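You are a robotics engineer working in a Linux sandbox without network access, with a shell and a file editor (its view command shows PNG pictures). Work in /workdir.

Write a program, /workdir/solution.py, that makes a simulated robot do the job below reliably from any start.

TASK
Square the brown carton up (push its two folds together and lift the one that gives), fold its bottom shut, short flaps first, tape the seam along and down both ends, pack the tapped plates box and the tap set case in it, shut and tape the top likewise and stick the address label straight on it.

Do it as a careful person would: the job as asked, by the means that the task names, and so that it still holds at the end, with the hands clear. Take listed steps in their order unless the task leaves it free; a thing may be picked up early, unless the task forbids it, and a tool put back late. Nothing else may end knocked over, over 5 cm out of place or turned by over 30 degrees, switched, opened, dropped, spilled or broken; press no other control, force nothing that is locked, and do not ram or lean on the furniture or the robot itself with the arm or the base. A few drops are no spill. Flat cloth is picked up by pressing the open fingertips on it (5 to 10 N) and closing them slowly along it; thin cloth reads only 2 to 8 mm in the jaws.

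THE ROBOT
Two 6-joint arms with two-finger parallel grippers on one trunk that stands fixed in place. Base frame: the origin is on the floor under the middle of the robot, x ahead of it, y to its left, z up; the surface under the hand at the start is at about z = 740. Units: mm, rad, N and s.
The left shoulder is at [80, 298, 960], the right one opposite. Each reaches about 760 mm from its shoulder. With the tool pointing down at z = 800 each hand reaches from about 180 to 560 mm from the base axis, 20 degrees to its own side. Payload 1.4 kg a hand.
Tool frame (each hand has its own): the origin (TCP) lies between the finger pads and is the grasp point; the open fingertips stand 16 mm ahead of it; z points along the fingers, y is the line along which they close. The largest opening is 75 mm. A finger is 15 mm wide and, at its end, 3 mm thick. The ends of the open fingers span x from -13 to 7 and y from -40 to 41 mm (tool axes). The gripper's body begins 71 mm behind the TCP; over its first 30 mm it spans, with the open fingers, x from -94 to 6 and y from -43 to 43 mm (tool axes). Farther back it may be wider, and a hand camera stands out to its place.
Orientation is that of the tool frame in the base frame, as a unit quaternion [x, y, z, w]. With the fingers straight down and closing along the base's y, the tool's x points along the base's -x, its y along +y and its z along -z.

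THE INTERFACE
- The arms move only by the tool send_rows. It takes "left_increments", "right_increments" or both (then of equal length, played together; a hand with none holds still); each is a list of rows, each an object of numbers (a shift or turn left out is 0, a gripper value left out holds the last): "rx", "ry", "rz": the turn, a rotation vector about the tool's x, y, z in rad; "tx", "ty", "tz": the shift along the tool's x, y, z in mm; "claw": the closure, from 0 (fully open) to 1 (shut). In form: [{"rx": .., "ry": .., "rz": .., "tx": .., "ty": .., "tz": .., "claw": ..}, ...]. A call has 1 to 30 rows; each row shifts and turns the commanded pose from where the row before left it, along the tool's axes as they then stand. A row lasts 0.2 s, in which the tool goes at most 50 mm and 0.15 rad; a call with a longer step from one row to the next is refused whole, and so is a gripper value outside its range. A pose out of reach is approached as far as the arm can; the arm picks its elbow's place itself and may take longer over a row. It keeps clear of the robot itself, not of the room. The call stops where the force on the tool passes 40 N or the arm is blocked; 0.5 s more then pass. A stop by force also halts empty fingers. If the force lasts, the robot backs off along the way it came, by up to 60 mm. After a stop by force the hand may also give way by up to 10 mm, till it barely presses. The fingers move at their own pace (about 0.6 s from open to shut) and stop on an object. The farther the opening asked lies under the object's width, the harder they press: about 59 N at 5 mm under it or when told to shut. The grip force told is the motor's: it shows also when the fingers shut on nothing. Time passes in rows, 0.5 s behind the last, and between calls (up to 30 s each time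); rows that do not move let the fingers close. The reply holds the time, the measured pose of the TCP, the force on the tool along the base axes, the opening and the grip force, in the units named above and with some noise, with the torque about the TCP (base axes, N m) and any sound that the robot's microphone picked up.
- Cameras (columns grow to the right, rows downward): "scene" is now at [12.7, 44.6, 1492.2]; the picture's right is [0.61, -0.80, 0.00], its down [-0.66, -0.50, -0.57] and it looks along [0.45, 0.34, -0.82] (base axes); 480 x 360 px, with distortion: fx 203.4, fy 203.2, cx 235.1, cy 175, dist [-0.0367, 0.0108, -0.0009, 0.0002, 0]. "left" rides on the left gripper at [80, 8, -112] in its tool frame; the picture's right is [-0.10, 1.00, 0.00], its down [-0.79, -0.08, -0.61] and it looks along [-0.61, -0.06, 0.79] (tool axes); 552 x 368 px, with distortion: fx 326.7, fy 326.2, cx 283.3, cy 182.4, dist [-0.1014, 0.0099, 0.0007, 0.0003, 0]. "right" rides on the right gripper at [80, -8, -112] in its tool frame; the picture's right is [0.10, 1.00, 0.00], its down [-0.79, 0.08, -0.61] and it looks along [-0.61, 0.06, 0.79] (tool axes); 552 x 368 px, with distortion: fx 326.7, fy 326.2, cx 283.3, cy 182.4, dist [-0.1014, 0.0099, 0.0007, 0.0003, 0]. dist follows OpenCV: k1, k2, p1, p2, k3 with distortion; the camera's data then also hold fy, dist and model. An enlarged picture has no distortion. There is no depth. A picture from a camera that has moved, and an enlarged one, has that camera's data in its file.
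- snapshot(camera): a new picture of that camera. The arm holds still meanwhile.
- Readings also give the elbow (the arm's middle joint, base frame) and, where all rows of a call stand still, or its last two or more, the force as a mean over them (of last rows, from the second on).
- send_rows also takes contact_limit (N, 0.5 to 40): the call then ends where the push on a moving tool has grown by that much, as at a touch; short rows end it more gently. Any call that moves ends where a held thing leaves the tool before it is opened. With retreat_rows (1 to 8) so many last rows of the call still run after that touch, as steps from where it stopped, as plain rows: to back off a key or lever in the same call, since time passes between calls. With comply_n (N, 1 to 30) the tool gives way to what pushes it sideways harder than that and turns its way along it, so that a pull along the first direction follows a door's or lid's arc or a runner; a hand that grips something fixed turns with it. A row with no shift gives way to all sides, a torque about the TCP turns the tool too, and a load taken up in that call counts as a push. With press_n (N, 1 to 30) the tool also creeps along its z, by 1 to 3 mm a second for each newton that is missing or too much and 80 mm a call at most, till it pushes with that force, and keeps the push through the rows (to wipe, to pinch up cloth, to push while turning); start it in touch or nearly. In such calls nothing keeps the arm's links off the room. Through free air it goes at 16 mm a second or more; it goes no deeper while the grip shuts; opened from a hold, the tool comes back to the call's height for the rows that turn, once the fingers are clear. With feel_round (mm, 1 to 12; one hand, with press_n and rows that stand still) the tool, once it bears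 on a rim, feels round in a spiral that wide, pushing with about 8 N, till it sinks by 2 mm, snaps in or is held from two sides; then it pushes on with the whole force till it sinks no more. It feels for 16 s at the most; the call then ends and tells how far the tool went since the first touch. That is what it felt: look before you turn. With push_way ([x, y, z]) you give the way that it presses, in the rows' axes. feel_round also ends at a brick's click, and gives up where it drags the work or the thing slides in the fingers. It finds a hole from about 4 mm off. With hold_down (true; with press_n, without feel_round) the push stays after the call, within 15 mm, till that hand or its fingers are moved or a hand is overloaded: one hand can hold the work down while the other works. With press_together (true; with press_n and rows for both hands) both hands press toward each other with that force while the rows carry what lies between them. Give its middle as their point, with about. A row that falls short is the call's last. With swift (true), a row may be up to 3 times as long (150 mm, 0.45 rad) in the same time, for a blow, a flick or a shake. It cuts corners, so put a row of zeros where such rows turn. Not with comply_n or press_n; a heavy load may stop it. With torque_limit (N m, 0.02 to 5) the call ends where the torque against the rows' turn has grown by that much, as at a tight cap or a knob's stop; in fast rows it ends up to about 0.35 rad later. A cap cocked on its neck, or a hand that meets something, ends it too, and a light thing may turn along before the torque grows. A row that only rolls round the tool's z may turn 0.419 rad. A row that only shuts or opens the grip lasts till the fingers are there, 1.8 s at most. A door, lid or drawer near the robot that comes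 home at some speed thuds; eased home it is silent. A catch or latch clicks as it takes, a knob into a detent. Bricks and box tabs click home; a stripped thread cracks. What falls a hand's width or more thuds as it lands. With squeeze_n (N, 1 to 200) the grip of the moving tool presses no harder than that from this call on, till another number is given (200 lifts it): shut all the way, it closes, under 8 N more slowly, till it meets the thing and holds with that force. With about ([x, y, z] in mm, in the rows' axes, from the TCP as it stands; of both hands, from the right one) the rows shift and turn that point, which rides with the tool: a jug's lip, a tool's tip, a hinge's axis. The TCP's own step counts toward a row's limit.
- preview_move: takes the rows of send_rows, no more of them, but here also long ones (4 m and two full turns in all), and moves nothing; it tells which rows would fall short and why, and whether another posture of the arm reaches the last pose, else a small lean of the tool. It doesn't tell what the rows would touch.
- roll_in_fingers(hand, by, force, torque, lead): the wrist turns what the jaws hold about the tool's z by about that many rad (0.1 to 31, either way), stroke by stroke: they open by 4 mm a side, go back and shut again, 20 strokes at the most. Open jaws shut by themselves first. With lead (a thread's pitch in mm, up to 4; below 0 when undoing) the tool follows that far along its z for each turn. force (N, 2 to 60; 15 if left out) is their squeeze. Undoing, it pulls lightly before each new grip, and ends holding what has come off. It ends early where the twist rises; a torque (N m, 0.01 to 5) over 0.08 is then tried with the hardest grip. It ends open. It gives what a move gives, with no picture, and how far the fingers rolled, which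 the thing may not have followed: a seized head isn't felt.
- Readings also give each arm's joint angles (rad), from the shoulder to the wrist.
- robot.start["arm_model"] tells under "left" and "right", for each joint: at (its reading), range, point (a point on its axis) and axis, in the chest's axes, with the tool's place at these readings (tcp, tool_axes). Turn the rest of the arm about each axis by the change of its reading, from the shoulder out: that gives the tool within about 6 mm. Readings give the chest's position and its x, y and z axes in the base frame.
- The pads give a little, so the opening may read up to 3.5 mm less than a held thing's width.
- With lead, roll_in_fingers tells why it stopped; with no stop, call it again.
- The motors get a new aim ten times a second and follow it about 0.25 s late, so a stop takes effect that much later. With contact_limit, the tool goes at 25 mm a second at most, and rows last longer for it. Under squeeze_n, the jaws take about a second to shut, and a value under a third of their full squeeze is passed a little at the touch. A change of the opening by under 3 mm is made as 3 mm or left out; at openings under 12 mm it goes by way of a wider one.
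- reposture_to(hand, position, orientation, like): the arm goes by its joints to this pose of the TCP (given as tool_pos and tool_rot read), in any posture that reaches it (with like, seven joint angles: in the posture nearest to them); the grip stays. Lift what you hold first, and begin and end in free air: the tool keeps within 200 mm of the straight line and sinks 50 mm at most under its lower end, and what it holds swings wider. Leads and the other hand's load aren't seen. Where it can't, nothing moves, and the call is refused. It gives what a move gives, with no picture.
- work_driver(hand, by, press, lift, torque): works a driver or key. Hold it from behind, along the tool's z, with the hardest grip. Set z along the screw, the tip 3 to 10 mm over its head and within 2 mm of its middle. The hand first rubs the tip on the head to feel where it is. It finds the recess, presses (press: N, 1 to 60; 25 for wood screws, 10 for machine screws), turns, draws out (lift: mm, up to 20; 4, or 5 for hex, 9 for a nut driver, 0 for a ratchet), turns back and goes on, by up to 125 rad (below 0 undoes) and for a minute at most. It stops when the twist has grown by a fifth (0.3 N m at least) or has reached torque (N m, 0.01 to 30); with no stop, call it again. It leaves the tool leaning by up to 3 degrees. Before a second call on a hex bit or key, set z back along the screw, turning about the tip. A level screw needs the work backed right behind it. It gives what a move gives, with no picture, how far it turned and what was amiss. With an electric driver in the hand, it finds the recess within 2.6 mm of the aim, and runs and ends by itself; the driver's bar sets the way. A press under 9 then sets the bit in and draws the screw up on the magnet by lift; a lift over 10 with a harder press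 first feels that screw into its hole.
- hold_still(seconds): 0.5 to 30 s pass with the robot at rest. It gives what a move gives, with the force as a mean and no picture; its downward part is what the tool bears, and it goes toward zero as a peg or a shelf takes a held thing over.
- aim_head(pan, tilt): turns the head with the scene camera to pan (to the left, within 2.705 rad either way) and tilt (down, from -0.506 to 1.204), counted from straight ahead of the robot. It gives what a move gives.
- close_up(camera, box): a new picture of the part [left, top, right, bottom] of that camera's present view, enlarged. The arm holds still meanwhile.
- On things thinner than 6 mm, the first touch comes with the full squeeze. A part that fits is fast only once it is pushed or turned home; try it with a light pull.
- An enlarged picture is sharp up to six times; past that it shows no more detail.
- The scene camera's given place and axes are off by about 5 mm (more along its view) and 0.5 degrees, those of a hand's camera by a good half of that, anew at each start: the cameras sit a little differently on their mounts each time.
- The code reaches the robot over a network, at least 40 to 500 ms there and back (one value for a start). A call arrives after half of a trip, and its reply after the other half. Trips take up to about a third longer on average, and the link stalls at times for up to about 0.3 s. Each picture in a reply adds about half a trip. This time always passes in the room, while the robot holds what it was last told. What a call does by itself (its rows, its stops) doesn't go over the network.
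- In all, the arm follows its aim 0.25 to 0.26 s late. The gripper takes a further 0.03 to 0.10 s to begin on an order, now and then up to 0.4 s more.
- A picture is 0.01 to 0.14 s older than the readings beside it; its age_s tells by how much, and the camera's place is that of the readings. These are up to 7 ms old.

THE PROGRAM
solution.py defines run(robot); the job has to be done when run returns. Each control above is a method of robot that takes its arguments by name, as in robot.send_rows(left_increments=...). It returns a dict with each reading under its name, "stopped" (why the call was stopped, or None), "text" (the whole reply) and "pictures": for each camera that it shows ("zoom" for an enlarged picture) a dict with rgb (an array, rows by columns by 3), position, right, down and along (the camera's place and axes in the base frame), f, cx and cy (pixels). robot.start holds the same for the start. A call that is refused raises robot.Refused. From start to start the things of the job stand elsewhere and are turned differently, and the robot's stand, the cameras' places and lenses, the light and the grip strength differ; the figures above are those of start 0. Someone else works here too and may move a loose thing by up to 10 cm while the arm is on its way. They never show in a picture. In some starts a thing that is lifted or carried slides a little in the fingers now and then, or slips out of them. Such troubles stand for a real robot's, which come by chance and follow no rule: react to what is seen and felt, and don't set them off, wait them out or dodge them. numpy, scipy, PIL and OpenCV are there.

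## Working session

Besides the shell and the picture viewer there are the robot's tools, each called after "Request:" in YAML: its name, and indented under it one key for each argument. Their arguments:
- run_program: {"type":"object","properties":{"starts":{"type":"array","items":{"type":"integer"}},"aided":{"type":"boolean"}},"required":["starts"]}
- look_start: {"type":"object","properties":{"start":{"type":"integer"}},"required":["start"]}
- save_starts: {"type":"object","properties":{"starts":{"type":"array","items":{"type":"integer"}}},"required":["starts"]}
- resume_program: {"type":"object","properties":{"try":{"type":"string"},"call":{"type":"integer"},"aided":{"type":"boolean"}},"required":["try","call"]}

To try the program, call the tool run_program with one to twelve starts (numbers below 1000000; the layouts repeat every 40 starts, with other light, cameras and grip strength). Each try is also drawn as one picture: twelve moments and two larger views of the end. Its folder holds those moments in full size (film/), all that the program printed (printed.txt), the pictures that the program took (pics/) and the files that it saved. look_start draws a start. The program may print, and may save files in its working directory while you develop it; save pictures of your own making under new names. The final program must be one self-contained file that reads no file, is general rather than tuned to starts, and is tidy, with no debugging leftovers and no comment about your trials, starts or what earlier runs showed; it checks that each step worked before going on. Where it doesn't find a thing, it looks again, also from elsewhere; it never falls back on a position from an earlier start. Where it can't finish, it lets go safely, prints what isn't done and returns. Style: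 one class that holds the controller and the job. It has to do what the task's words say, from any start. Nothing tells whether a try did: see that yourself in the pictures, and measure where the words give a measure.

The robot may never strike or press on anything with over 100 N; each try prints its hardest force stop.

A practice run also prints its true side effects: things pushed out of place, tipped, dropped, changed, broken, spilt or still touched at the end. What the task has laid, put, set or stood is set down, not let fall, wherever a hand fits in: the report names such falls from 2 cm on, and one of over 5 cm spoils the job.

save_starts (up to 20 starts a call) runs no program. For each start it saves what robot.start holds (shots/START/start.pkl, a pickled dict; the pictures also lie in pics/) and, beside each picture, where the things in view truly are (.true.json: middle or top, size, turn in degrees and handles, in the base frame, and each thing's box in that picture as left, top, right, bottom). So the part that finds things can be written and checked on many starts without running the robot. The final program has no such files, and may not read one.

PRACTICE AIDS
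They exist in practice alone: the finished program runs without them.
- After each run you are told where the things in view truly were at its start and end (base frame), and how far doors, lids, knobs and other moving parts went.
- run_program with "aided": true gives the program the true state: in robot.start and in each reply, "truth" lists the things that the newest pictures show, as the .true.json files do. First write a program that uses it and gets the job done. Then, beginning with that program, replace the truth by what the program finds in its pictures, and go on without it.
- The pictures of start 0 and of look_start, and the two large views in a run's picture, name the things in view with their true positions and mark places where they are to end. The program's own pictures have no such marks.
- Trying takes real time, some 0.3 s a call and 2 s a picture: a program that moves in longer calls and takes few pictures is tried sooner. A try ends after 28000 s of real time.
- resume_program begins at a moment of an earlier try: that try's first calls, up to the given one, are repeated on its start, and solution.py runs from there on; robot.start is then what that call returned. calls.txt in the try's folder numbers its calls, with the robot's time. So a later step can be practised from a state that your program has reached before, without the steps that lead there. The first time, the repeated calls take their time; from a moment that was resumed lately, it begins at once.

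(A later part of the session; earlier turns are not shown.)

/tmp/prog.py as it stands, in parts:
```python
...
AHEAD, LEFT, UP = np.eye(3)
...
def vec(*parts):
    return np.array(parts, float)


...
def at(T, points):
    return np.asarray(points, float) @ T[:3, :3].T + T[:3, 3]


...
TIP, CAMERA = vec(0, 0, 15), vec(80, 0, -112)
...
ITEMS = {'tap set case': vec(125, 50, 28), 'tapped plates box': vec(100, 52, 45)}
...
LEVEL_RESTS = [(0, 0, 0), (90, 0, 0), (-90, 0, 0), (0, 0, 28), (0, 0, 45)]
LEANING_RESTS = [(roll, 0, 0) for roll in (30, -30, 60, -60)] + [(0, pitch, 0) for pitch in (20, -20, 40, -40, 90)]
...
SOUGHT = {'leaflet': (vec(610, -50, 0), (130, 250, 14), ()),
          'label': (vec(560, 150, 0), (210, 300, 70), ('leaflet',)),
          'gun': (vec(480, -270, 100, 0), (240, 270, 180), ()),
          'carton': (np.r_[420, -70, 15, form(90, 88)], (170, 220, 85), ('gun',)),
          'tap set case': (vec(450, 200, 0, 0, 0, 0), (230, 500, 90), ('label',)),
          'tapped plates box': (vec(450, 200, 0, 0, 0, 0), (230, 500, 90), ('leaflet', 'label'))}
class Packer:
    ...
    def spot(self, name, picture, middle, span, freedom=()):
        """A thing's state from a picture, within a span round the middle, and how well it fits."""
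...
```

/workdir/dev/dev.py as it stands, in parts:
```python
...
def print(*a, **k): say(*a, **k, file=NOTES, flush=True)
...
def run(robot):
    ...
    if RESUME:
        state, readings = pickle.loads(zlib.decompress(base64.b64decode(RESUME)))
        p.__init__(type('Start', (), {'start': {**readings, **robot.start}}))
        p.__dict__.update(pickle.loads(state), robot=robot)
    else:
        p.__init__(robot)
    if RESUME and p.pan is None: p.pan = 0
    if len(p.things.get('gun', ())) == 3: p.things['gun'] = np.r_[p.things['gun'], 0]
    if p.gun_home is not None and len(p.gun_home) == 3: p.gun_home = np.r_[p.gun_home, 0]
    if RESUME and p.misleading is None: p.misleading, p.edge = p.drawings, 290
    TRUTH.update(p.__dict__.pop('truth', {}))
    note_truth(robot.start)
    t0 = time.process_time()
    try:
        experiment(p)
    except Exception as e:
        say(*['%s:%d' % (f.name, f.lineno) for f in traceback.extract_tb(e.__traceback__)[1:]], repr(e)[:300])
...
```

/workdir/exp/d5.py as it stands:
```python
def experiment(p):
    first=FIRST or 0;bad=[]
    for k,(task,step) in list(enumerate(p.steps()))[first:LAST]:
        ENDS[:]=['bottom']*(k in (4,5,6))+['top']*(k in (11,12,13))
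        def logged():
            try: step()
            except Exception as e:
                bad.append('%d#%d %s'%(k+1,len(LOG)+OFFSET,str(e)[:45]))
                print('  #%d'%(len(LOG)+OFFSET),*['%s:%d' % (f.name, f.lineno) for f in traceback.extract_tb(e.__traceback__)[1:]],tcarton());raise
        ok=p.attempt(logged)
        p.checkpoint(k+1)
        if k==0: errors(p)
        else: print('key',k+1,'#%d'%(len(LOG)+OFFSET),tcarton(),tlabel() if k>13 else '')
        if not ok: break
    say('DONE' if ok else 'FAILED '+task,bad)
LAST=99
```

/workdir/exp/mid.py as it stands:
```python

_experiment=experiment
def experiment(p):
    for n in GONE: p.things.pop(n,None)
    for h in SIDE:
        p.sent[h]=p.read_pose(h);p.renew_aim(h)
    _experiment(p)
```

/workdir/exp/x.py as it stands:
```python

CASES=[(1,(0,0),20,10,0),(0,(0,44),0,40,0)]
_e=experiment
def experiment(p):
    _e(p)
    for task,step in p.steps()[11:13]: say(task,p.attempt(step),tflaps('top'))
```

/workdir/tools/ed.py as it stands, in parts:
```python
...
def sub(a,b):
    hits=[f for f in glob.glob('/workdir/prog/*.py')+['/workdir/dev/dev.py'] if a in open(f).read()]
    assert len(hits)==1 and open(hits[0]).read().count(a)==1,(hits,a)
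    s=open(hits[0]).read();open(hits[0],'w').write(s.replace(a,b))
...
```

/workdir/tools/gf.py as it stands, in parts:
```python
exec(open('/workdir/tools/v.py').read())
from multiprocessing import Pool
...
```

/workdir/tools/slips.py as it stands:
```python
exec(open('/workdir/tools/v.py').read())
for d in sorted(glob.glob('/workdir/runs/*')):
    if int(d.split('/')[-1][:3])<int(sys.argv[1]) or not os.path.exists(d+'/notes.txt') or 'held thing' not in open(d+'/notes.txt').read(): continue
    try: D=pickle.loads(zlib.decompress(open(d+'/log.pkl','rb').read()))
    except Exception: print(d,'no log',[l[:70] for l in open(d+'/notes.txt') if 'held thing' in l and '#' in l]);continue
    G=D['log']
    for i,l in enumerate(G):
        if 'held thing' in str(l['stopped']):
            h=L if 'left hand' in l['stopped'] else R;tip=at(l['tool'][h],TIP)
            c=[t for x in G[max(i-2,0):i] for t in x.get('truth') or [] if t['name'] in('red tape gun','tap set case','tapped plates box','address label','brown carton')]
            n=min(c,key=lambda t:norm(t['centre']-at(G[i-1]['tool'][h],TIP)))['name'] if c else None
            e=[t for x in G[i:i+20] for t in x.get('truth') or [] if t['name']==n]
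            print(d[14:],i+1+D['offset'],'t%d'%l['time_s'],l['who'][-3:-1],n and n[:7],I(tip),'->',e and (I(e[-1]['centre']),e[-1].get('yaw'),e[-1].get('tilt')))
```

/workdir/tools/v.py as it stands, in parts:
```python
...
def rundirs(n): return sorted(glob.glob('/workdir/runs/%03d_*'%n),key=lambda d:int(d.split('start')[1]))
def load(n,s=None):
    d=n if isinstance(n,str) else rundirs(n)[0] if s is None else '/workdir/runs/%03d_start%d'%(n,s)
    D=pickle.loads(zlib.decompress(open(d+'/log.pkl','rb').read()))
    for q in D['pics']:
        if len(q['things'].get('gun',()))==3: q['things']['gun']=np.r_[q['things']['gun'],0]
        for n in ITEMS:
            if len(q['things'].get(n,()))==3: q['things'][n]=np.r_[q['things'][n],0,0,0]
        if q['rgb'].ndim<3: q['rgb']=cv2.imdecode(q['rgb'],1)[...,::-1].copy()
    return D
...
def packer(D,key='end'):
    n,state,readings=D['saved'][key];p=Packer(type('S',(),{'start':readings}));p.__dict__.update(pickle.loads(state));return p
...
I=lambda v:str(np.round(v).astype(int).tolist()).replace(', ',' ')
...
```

```bash
cd /workdir && python3 - <<'E'
f='dev/dev.py';s=open(f).read()
s=s.replace("    if p.gun_home is not None","    for n in ITEMS:\n        if len(p.things.get(n, ())) == 3: p.things[n] = np.r_[p.things[n], 0, 0, 0]\n    if p.gun_home is not None");open(f,'w').write(s)
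exec(open('tools/v.py').read())
for s,n in ((113,486),(118,172),(126,549)):
    G=load(103,s)['log'];print(s,[(i+1,G[i]['who'][-3:][0]) for i in range(n,n+14)])
E
echo "OFFSET=495;GONE=['tap set case'];LAST=11" > exp/x.py; ./build -r 103_start113 9 exp/d5.py exp/mid.py exp/x.py
```

```text
113 [(487, 'let_go'), (488, 'works'), (489, 'let_go'), (490, 'works'), (491, 'works'), (492, 'let_go'), (493, 'let_go'), (494, 'works'), (495, 'let_go'), (496, 'let_go'), (497, 'view'), (498, 'view'), (499, 'view'), (500, 'view')]
118 [(173, 'let_go'), (174, 'works'), (175, 'let_go'), (176, 'works'), (177, 'works'), (178, 'let_go'), (179, 'let_go'), (180, 'works'), (181, 'let_go'), (182, 'let_go'), (183, 'view'), (184, 'view'), (185, 'view'), (186, 'view')]
126 [(550, 'let_go'), (551, 'works'), (552, 'let_go'), (553, 'works'), (554, 'works'), (555, 'let_go'), (556, 'let_go'), (557, 'works'), (558, 'let_go'), (559, 'let_go'), (560, 'view'), (561, 'view'), (562, 'view'), (563, 'view')]
resume 103_start113 478
```

Request:
resume_program:
  try: "103_start113"
  call: 495
  aided: true

```text
start 113: the program ran to its end; ended at 1203 s after 270 calls; force stops 0; side effects: none; picture: runs/113_start113/film.png
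truly, at the start (base frame, mm): brown carton middle [453.0, -34.0, 742.0], turned -93.0 degrees; tapped plates box middle [282.0, 164.0, 762.0], turned -86.0 degrees; brown carton inside top [413.0, -33.0, 813.0], turned -93.0 degrees; tap set case middle [470.0, 175.0, 754.0], turned 17.0 degrees; address label middle [544.0, 307.0, 815.0], turned -60.0 degrees; brown carton front bottom flap middle [372.0, -31.0, 742.0], turned to 0.0 degrees (shut 90.0, open 0.0); brown carton left bottom flap middle [377.0, -1.0, 748.0], turned to 0.0 degrees (shut 90.0, open 0.0); brown carton back bottom flap middle [365.0, -170.0, 751.0], turned to 0.0 degrees (shut 90.0, open 0.0); brown carton left wall middle [454.0, -4.0, 748.0], turned to 2.0 degrees (shut 90.0, open 0.0); label feeder middle [567.0, 320.0, 777.0], turned -60.0 degrees; brown carton back wall middle [447.0, -174.0, 751.0], turned to 178.0 degrees (shut 90.0, open 0.0); brown carton left top flap middle [532.0, -8.0, 748.0], turned to 0.0 degrees (shut 90.0, open 0.0); brown carton front top flap middle [534.0, -38.0, 742.0], turned to 0.0 degrees (shut 90.0, open 0.0); brown carton back top flap middle [528.0, -178.0, 751.0], turned to 0.0 degrees (shut 90.0, open 0.0); leaflet middle [667.0, -8.0, 873.0], turned -92.0 degrees; thick washer middle [103.0, 501.0, 774.0], turned 0.0 degrees
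truly, at the end (base frame, mm): brown carton middle [431.0, 32.0, 787.0], turned -32.0 degrees; tapped plates box middle [357.0, -44.0, 769.0], turned -32.0 degrees; brown carton inside top [393.0, -29.0, 748.0], turned -32.0 degrees; tap set case middle [391.0, 9.0, 761.0], turned 150.0 degrees; address label middle [544.0, 307.0, 815.0], turned -60.0 degrees
truly, parts that move: brown carton front bottom flap turns from 90 (shut) to 0 (open) degrees: 0 at the start, 0 to 90.2 on the way, 90.2 at the end; brown carton left bottom flap turns from 90 (shut) to 0 (open) degrees: 0 at the start, 0 to 89.9 on the way, 89.8 at the end; brown carton back bottom flap turns from 90 (shut) to 0 (open) degrees: 0 at the start, 0 to 90.3 on the way, 90.2 at the end; brown carton left wall turns from 90 (shut) to 0 (open) degrees: 2 at the start, 2 to 87.3 on the way, 87.3 at the end; brown carton back wall turns from 90 (shut) to 0 (open) degrees: 178 at the start, 92.7 to 178 on the way, 92.7 at the end; brown carton left top flap turns from 90 (shut) to 0 (open) degrees: 0 at the start, 0 to 1.4 on the way, 1.4 at the end; brown carton front top flap turns from 90 (shut) to 0 (open) degrees: 0 at the start, 0 to 1.1 on the way, 1.1 at the end; brown carton back top flap turns from 90 (shut) to 0 (open) degrees: 0 at the start, 0 to 0 on the way, -0 at the end
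DONE ['10#681 stopped in row 6 (left hand): the held thing ']
```

```bash
cd /workdir && cat > tools/dr.py <<'E'
exec(open('/workdir/tools/v.py').read())
for d in rundirs(int(sys.argv[1])):
  D=load(d);G=D['log'];o=D['offset']+1;last=0
  for i,l in enumerate(G[:-5]):
    if l['who'][-2:]==['drag','travel'] or l['who'][-2:]==['pick','grip'] and l['left_opening']<60 and l['left_opening']>5:
        T={t['name']:t for t in l.get('truth') or []}
        S=sorted({(round(float(s[2]),2),I(s[1])) for q in D['pics'] if last<q['n']<i+o for s in q.get('spots',[]) if s[4][0]<30 and len(s[5])==2 and s[0] in ITEMS})[::-1][:2];last=i+o
        if S or 'drag' in l['who']: print(d[-3:],i+o,l['who'][-2],*['%s t%s y%s'%(I(T[n]['centre']),T[n]['tilt'],T[n]['yaw']) for n in ITEMS if n in T],S)
E
python3 tools/dr.py 113; python3 tools/slips.py 113; echo "OFFSET=182;GONE=['tap set case'];LAST=2
_e=experiment
def experiment(p):
    p.things['tapped plates box']=np.r_[TRUTH['tapped plates box']['centre'][:2],TRUTH['tapped plates box']['yaw'],0,0,0];_e(p)" > exp/x.py; ./build -r 103_start118 1 exp/d5.py exp/mid.py exp/x.py
```

```text
113 532 drag [305 619 873] t3 y-59.0 [360 384 762] t0 y0.0 [(0.86, '[304 632 79 25 40 0]'), (0.86, '[304 632 -101 -25 -40 0]')]
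113 577 drag [307 619 873] t3 y-59.0 [360 384 762] t0 y0.0 [(0.86, '[306 630 80 26 40 0]'), (0.86, '[306 629 80 26 40 0]')]
113 622 drag [307 616 871] t3 y-59.0 [360 384 762] t0 y0.0 [(0.86, '[306 628 -100 -26 -40 0]'), (0.86, '[305 629 78 25 40 0]')]
113 667 drag [296 590 901] t3 y-59.0 [360 384 762] t0 y0.0 [(0.86, '[306 629 -102 -24 -40 0]'), (0.86, '[306 628 80 26 40 0]')]
113 730 pick [310 520 754] t0 y-42.0 [360 384 762] t0 y0.0 [(0.98, '[313 510 -40 -13 4 0]'), (0.98, '[313 510 -40 -13 3 0]')]
113_start113 681 t1084 ['find', 'stand_clear'] tap set [283 519 916] -> ('[311 521 754]', -42.0, 0)
resume 103_start118 142
```

Request:
resume_program:
  try: "103_start118"
  call: 182
  aided: true

```text
start 118: the program ran to its end; ended at 472 s after 191 calls; force stops 0; side effects: none; picture: runs/114_start118/film.png
truly, at the start (base frame, mm): brown carton middle [498.0, -33.0, 742.0], turned -89.0 degrees; tapped plates box middle [370.0, 148.0, 762.0], turned 14.0 degrees; brown carton inside top [458.0, -34.0, 813.0], turned -89.0 degrees; tap set case middle [439.0, 279.0, 754.0], turned -104.0 degrees; address label middle [622.0, 282.0, 815.0], turned -95.0 degrees; brown carton back bottom flap middle [420.0, -175.0, 751.0], turned to 0.0 degrees (shut 90.0, open 0.0); brown carton front bottom flap middle [416.0, -35.0, 742.0], turned to 0.0 degrees (shut 90.0, open 0.0); brown carton left bottom flap middle [419.0, -4.0, 748.0], turned to 0.0 degrees (shut 90.0, open 0.0); brown carton back wall middle [501.0, -173.0, 751.0], turned to 178.0 degrees (shut 90.0, open 0.0); brown carton left wall middle [497.0, -3.0, 748.0], turned to 2.0 degrees (shut 90.0, open 0.0); brown carton left top flap middle [574.0, -1.0, 748.0],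 turned to 0.0 degrees (shut 90.0, open 0.0); brown carton back top flap middle [582.0, -171.0, 751.0], turned to 0.0 degrees (shut 90.0, open 0.0); brown carton front top flap middle [579.0, -31.0, 742.0], turned to 0.0 degrees (shut 90.0, open 0.0); label feeder middle [648.0, 279.0, 777.0], turned -95.0 degrees; red tape gun middle [494.0, -363.0, 769.0], turned 0.0 degrees
truly, at the end (base frame, mm): brown carton middle [412.0, 52.0, 742.0], turned -86.0 degrees; tapped plates box middle [374.0, 422.0, 762.0], turned 1.0 degrees; brown carton inside top [373.0, 50.0, 813.0], turned -86.0 degrees; tap set case middle [341.0, 551.0, 754.0], turned -98.0 degrees; address label middle [622.0, 282.0, 815.0], turned -95.0 degrees
truly, parts that move: brown carton back bottom flap turns from 90 (shut) to 0 (open) degrees: 0 at the start, 0 to 0 on the way, 0 at the end; brown carton front bottom flap turns from 90 (shut) to 0 (open) degrees: 0 at the start, 0 to 0.8 on the way, 0.8 at the end; brown carton left bottom flap turns from 90 (shut) to 0 (open) degrees: 0 at the start, 0 to 0 on the way, 0 at the end; brown carton back wall turns from 90 (shut) to 0 (open) degrees: 178 at the start, 45 to 178 on the way, 90.1 at the end; brown carton left wall turns from 90 (shut) to 0 (open) degrees: 2 at the start, 2 to 135 on the way, 89.9 at the end; brown carton left top flap turns from 90 (shut) to 0 (open) degrees: 0 at the start, 0 to 0 on the way, 0 at the end; brown carton back top flap turns from 90 (shut) to 0 (open) degrees: 0 at the start, 0 to 0.3 on the way, 0.3 at the end; brown carton front top flap turns from 90 (shut) to 0 (open) degrees: 0 at the start, 0 to 0.1 on the way, 0.1 at the end
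DONE []
```

```bash
cd /workdir && python3 tools/dr.py 114; cat > /tmp/a.py <<'E'
exec(open('tools/v.py').read())
for D,ns in ((load(103,113),(485,486,487,488,490,493,495,496,499)),(load(113),(496,497,499,532,540,546,680,681))):
  for n in ns:
    l=D['log'][n-1-D['offset']];T={t['name']:t for t in l.get('truth') or []};t=T.get('tap set case',{})
    print(n,l['time_s'],l['who'][-3:],I(at(l['tool'][L],TIP)),I(l['left_wrist_force']),l['left_opening'],l['left_grip_force'],t.get('centre'),t.get('tilt'))
E
python3 /tmp/a.py; sed -n 484,497p runs/113_start113/calls.txt | cut -c1-200
```

```text
118 215 drag [365 538 754] t0 y-99.0 [374 422 762] t0 y1.0 [(0.98, '[419 503 -104 0 -23 0]'), (0.98, '[418 503 76 0 24 0]')]
485 897.7 ['pack', 'pick', 'move'] [344 500 796] [-1 -1 -2] 49.8 19.8 [354.0, 504.0, 795.0] 0
486 901.7 ['pack', 'approach', 'travel'] [429 423 852] [2 0 0] 31.3 0.1 [412.0, 437.0, 768.0] 53
487 902.6 ['let_go', 'relax', 'move'] [428 423 852] [1 0 0] 11.3 0.0 [412.0, 437.0, 768.0] 53
488 904.7 ['works', 'let_go', 'grip'] [428 423 852] [0 0 0] 0.0 4.1 [412.0, 437.0, 768.0] 53
490 907.7 ['works', 'let_go', 'grip'] [428 423 852] [0 1 0] 8.1 0.0 [412.0, 437.0, 768.0] 53
493 911.5 ['let_go', 'stand_clear', 'renew_aim'] [428 423 852] [0 0 0] 8.1 0.1 [412.0, 437.0, 768.0] 53
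495 915.4 ['let_go', 'stand_clear', 'travel'] [262 486 992] [0 1 1] 8.1 0.0 [412.0, 437.0, 768.0] 53
496 916.3 ['let_go', 'stand_clear', 'renew_aim'] [262 487 993] [-1 -1 0] 8.1 0.0 [412.0, 437.0, 768.0] 53
484 896.4 s send_rows
485 897.7 s send_rows
486 904.7 s send_rows
487 905.6 s send_rows
488 907.9 s send_rows
489 908.8 s send_rows
490 910.9 s send_rows
491 912.5 s send_rows
492 913.9 s send_rows
493 914.7 s reposture_to
494 916.1 s send_rows
495 918.2 s send_rows
496 919.1 s reposture_to
497 920.1 s reposture_toTraceback (most recent call last):
  File "/tmp/a.py", line 5, in <module>
    print(n,l['time_s'],l['who'][-3:],I(at(l['tool'][L],TIP)),I(l['left_wrist_force']),l['left_opening'],l['left_grip_force'],t.get('centre'),t.get('tilt'))
            ~^^^^^^^^^^
KeyError: 'time_s'
```

```bash
cd /workdir; cat > /tmp/a.py <<'E'
exec(open('tools/v.py').read())
name='tap set case'
for st,n0 in ((113,499),(126,562)):
    D=load(103,st);p=packer(D)
    Q=[q for q in D['pics'] if q['n']>=n0 and q.get('spots') and q['spots'][0][0]==name];o,c=Q[0],Q[1]
    p.things=o['things'];middle,span,_=SOUGHT[name];out=[]
    for rest in LEVEL_RESTS+LEANING_RESTS:
        seen=[p.spot(name,o,np.r_[middle[:3]+UP*span*s,rest],vec(1,1,.25)*span) for s in (-.75,-.25,.25,.75)]
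        for s,f in sorted(seen,key=lambda x:-x[1])[:2]:
            s2,f2=p.spot(name,c,s,(20,20,10),(12,12));out.append((round(float(f2),2),I(s2)))
    print(st,sorted(set(out))[::-1][:7])
E
python3 /tmp/a.py; echo "OFFSET=390;GONE=['gun'];LAST=7" > exp/x.py; ./build -r 097_start100 6 exp/d5.py exp/mid.py exp/x.py
```

```text
113 [(0.99, '[415 431 152 52 2 0]'), (0.99, '[415 431 -28 -54 -2 0]'), (0.99, '[415 431 -28 -52 -2 0]'), (0.99, '[413 427 -33 128 -8 0]'), (0.99, '[413 427 -33 -52 -8 0]'), (0.98, '[416 432 152 50 2 0]'), (0.98, '[416 432 -28 -50 -2 0]')]
126 [(0.99, '[423 306 134 86 0 0]'), (0.99, '[423 306 134 85 0 0]'), (0.99, '[423 306 -46 95 0 0]'), (0.99, '[423 306 -46 -85 0 0]'), (0.98, '[424 307 132 26 2 0]'), (0.98, '[424 307 -48 -26 -2 0]'), (0.97, '[424 307 -47 36 0 0]')]
resume 097_start100 335
```

Request:
resume_program:
  try: "097_start100"
  call: 390
  aided: true

```text
start 100: the program ran to its end; ended at 906 s after 151 calls; force stops 0; side effects: none; picture: runs/115_start100/film.png
truly, at the start (base frame, mm): brown carton middle [452.0, -61.0, 742.0], turned -113.0 degrees; tapped plates box middle [380.0, 312.0, 762.0], turned -20.0 degrees; brown carton inside top [416.0, -46.0, 813.0], turned -113.0 degrees; tap set case middle [488.0, 255.0, 754.0], turned 99.0 degrees; address label middle [650.0, 207.0, 815.0], turned -67.0 degrees; brown carton back bottom flap middle [322.0, -158.0, 751.0], turned to 0.0 degrees (shut 90.0, open 0.0); brown carton front bottom flap middle [377.0, -29.0, 742.0], turned to 0.0 degrees (shut 90.0, open 0.0); brown carton left bottom flap middle [393.0, -3.0, 748.0], turned to 0.0 degrees (shut 90.0, open 0.0); brown carton back wall middle [397.0, -190.0, 751.0], turned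 to 178.0 degrees (shut 90.0, open 0.0); brown carton left wall middle [464.0, -34.0, 748.0], turned to 2.0 degrees (shut 90.0, open 0.0); brown carton back top flap middle [472.0, -222.0, 751.0], turned to 0.0 degrees (shut 90.0, open 0.0); brown carton front top flap middle [527.0, -93.0, 742.0], turned to 0.0 degrees (shut 90.0, open 0.0); brown carton left top flap middle [535.0, -64.0, 748.0], turned to 0.0 degrees (shut 90.0, open 0.0); label feeder middle [674.0, 217.0, 777.0], turned -67.0 degrees; red tape gun middle [471.0, -387.0, 769.0], turned 14.0 degrees
truly, at the end (base frame, mm): brown carton middle [361.0, -103.0, 856.0], turned -34.0 degrees; tapped plates box middle [370.0, 377.0, 762.0], turned 0.0 degrees; brown carton inside top [401.0, -43.0, 896.0], turned -34.0 degrees; tap set case middle [370.0, 495.0, 754.0], turned -1.0 degrees; address label middle [650.0, 207.0, 815.0], turned -67.0 degrees
truly, parts that move: brown carton back bottom flap turns from 90 (shut) to 0 (open) degrees: 0 at the start, -0.4 to 90.4 on the way, 90.3 at the end; brown carton front bottom flap turns from 90 (shut) to 0 (open) degrees: 0 at the start, 0 to 90.4 on the way, 90.3 at the end; brown carton left bottom flap turns from 90 (shut) to 0 (open) degrees: 0 at the start, -0.8 to 100.2 on the way, 90 at the end; brown carton back wall turns from 90 (shut) to 0 (open) degrees: 178 at the start, 45 to 178 on the way, 92.6 at the end; brown carton left wall turns from 90 (shut) to 0 (open) degrees: 2 at the start, 2 to 135 on the way, 87.4 at the end; brown carton back top flap turns from 90 (shut) to 0 (open) degrees: 0 at the start, -0.5 to 5.8 on the way, -0.4 at the end; brown carton front top flap turns from 90 (shut) to 0 (open) degrees: 0 at the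 start, -1.2 to 9.2 on the way, 1.7 at the end; brown carton left top flap turns from 90 (shut) to 0 (open) degrees: 0 at the start, 0 to 0 on the way, 0 at the end
DONE []
```

```bash
cd /workdir && ./build exp/d5.py && cp -r prog dev/prog_116 && awk 'length>125' /tmp/prog.py | head
```

```text
(no output)
```

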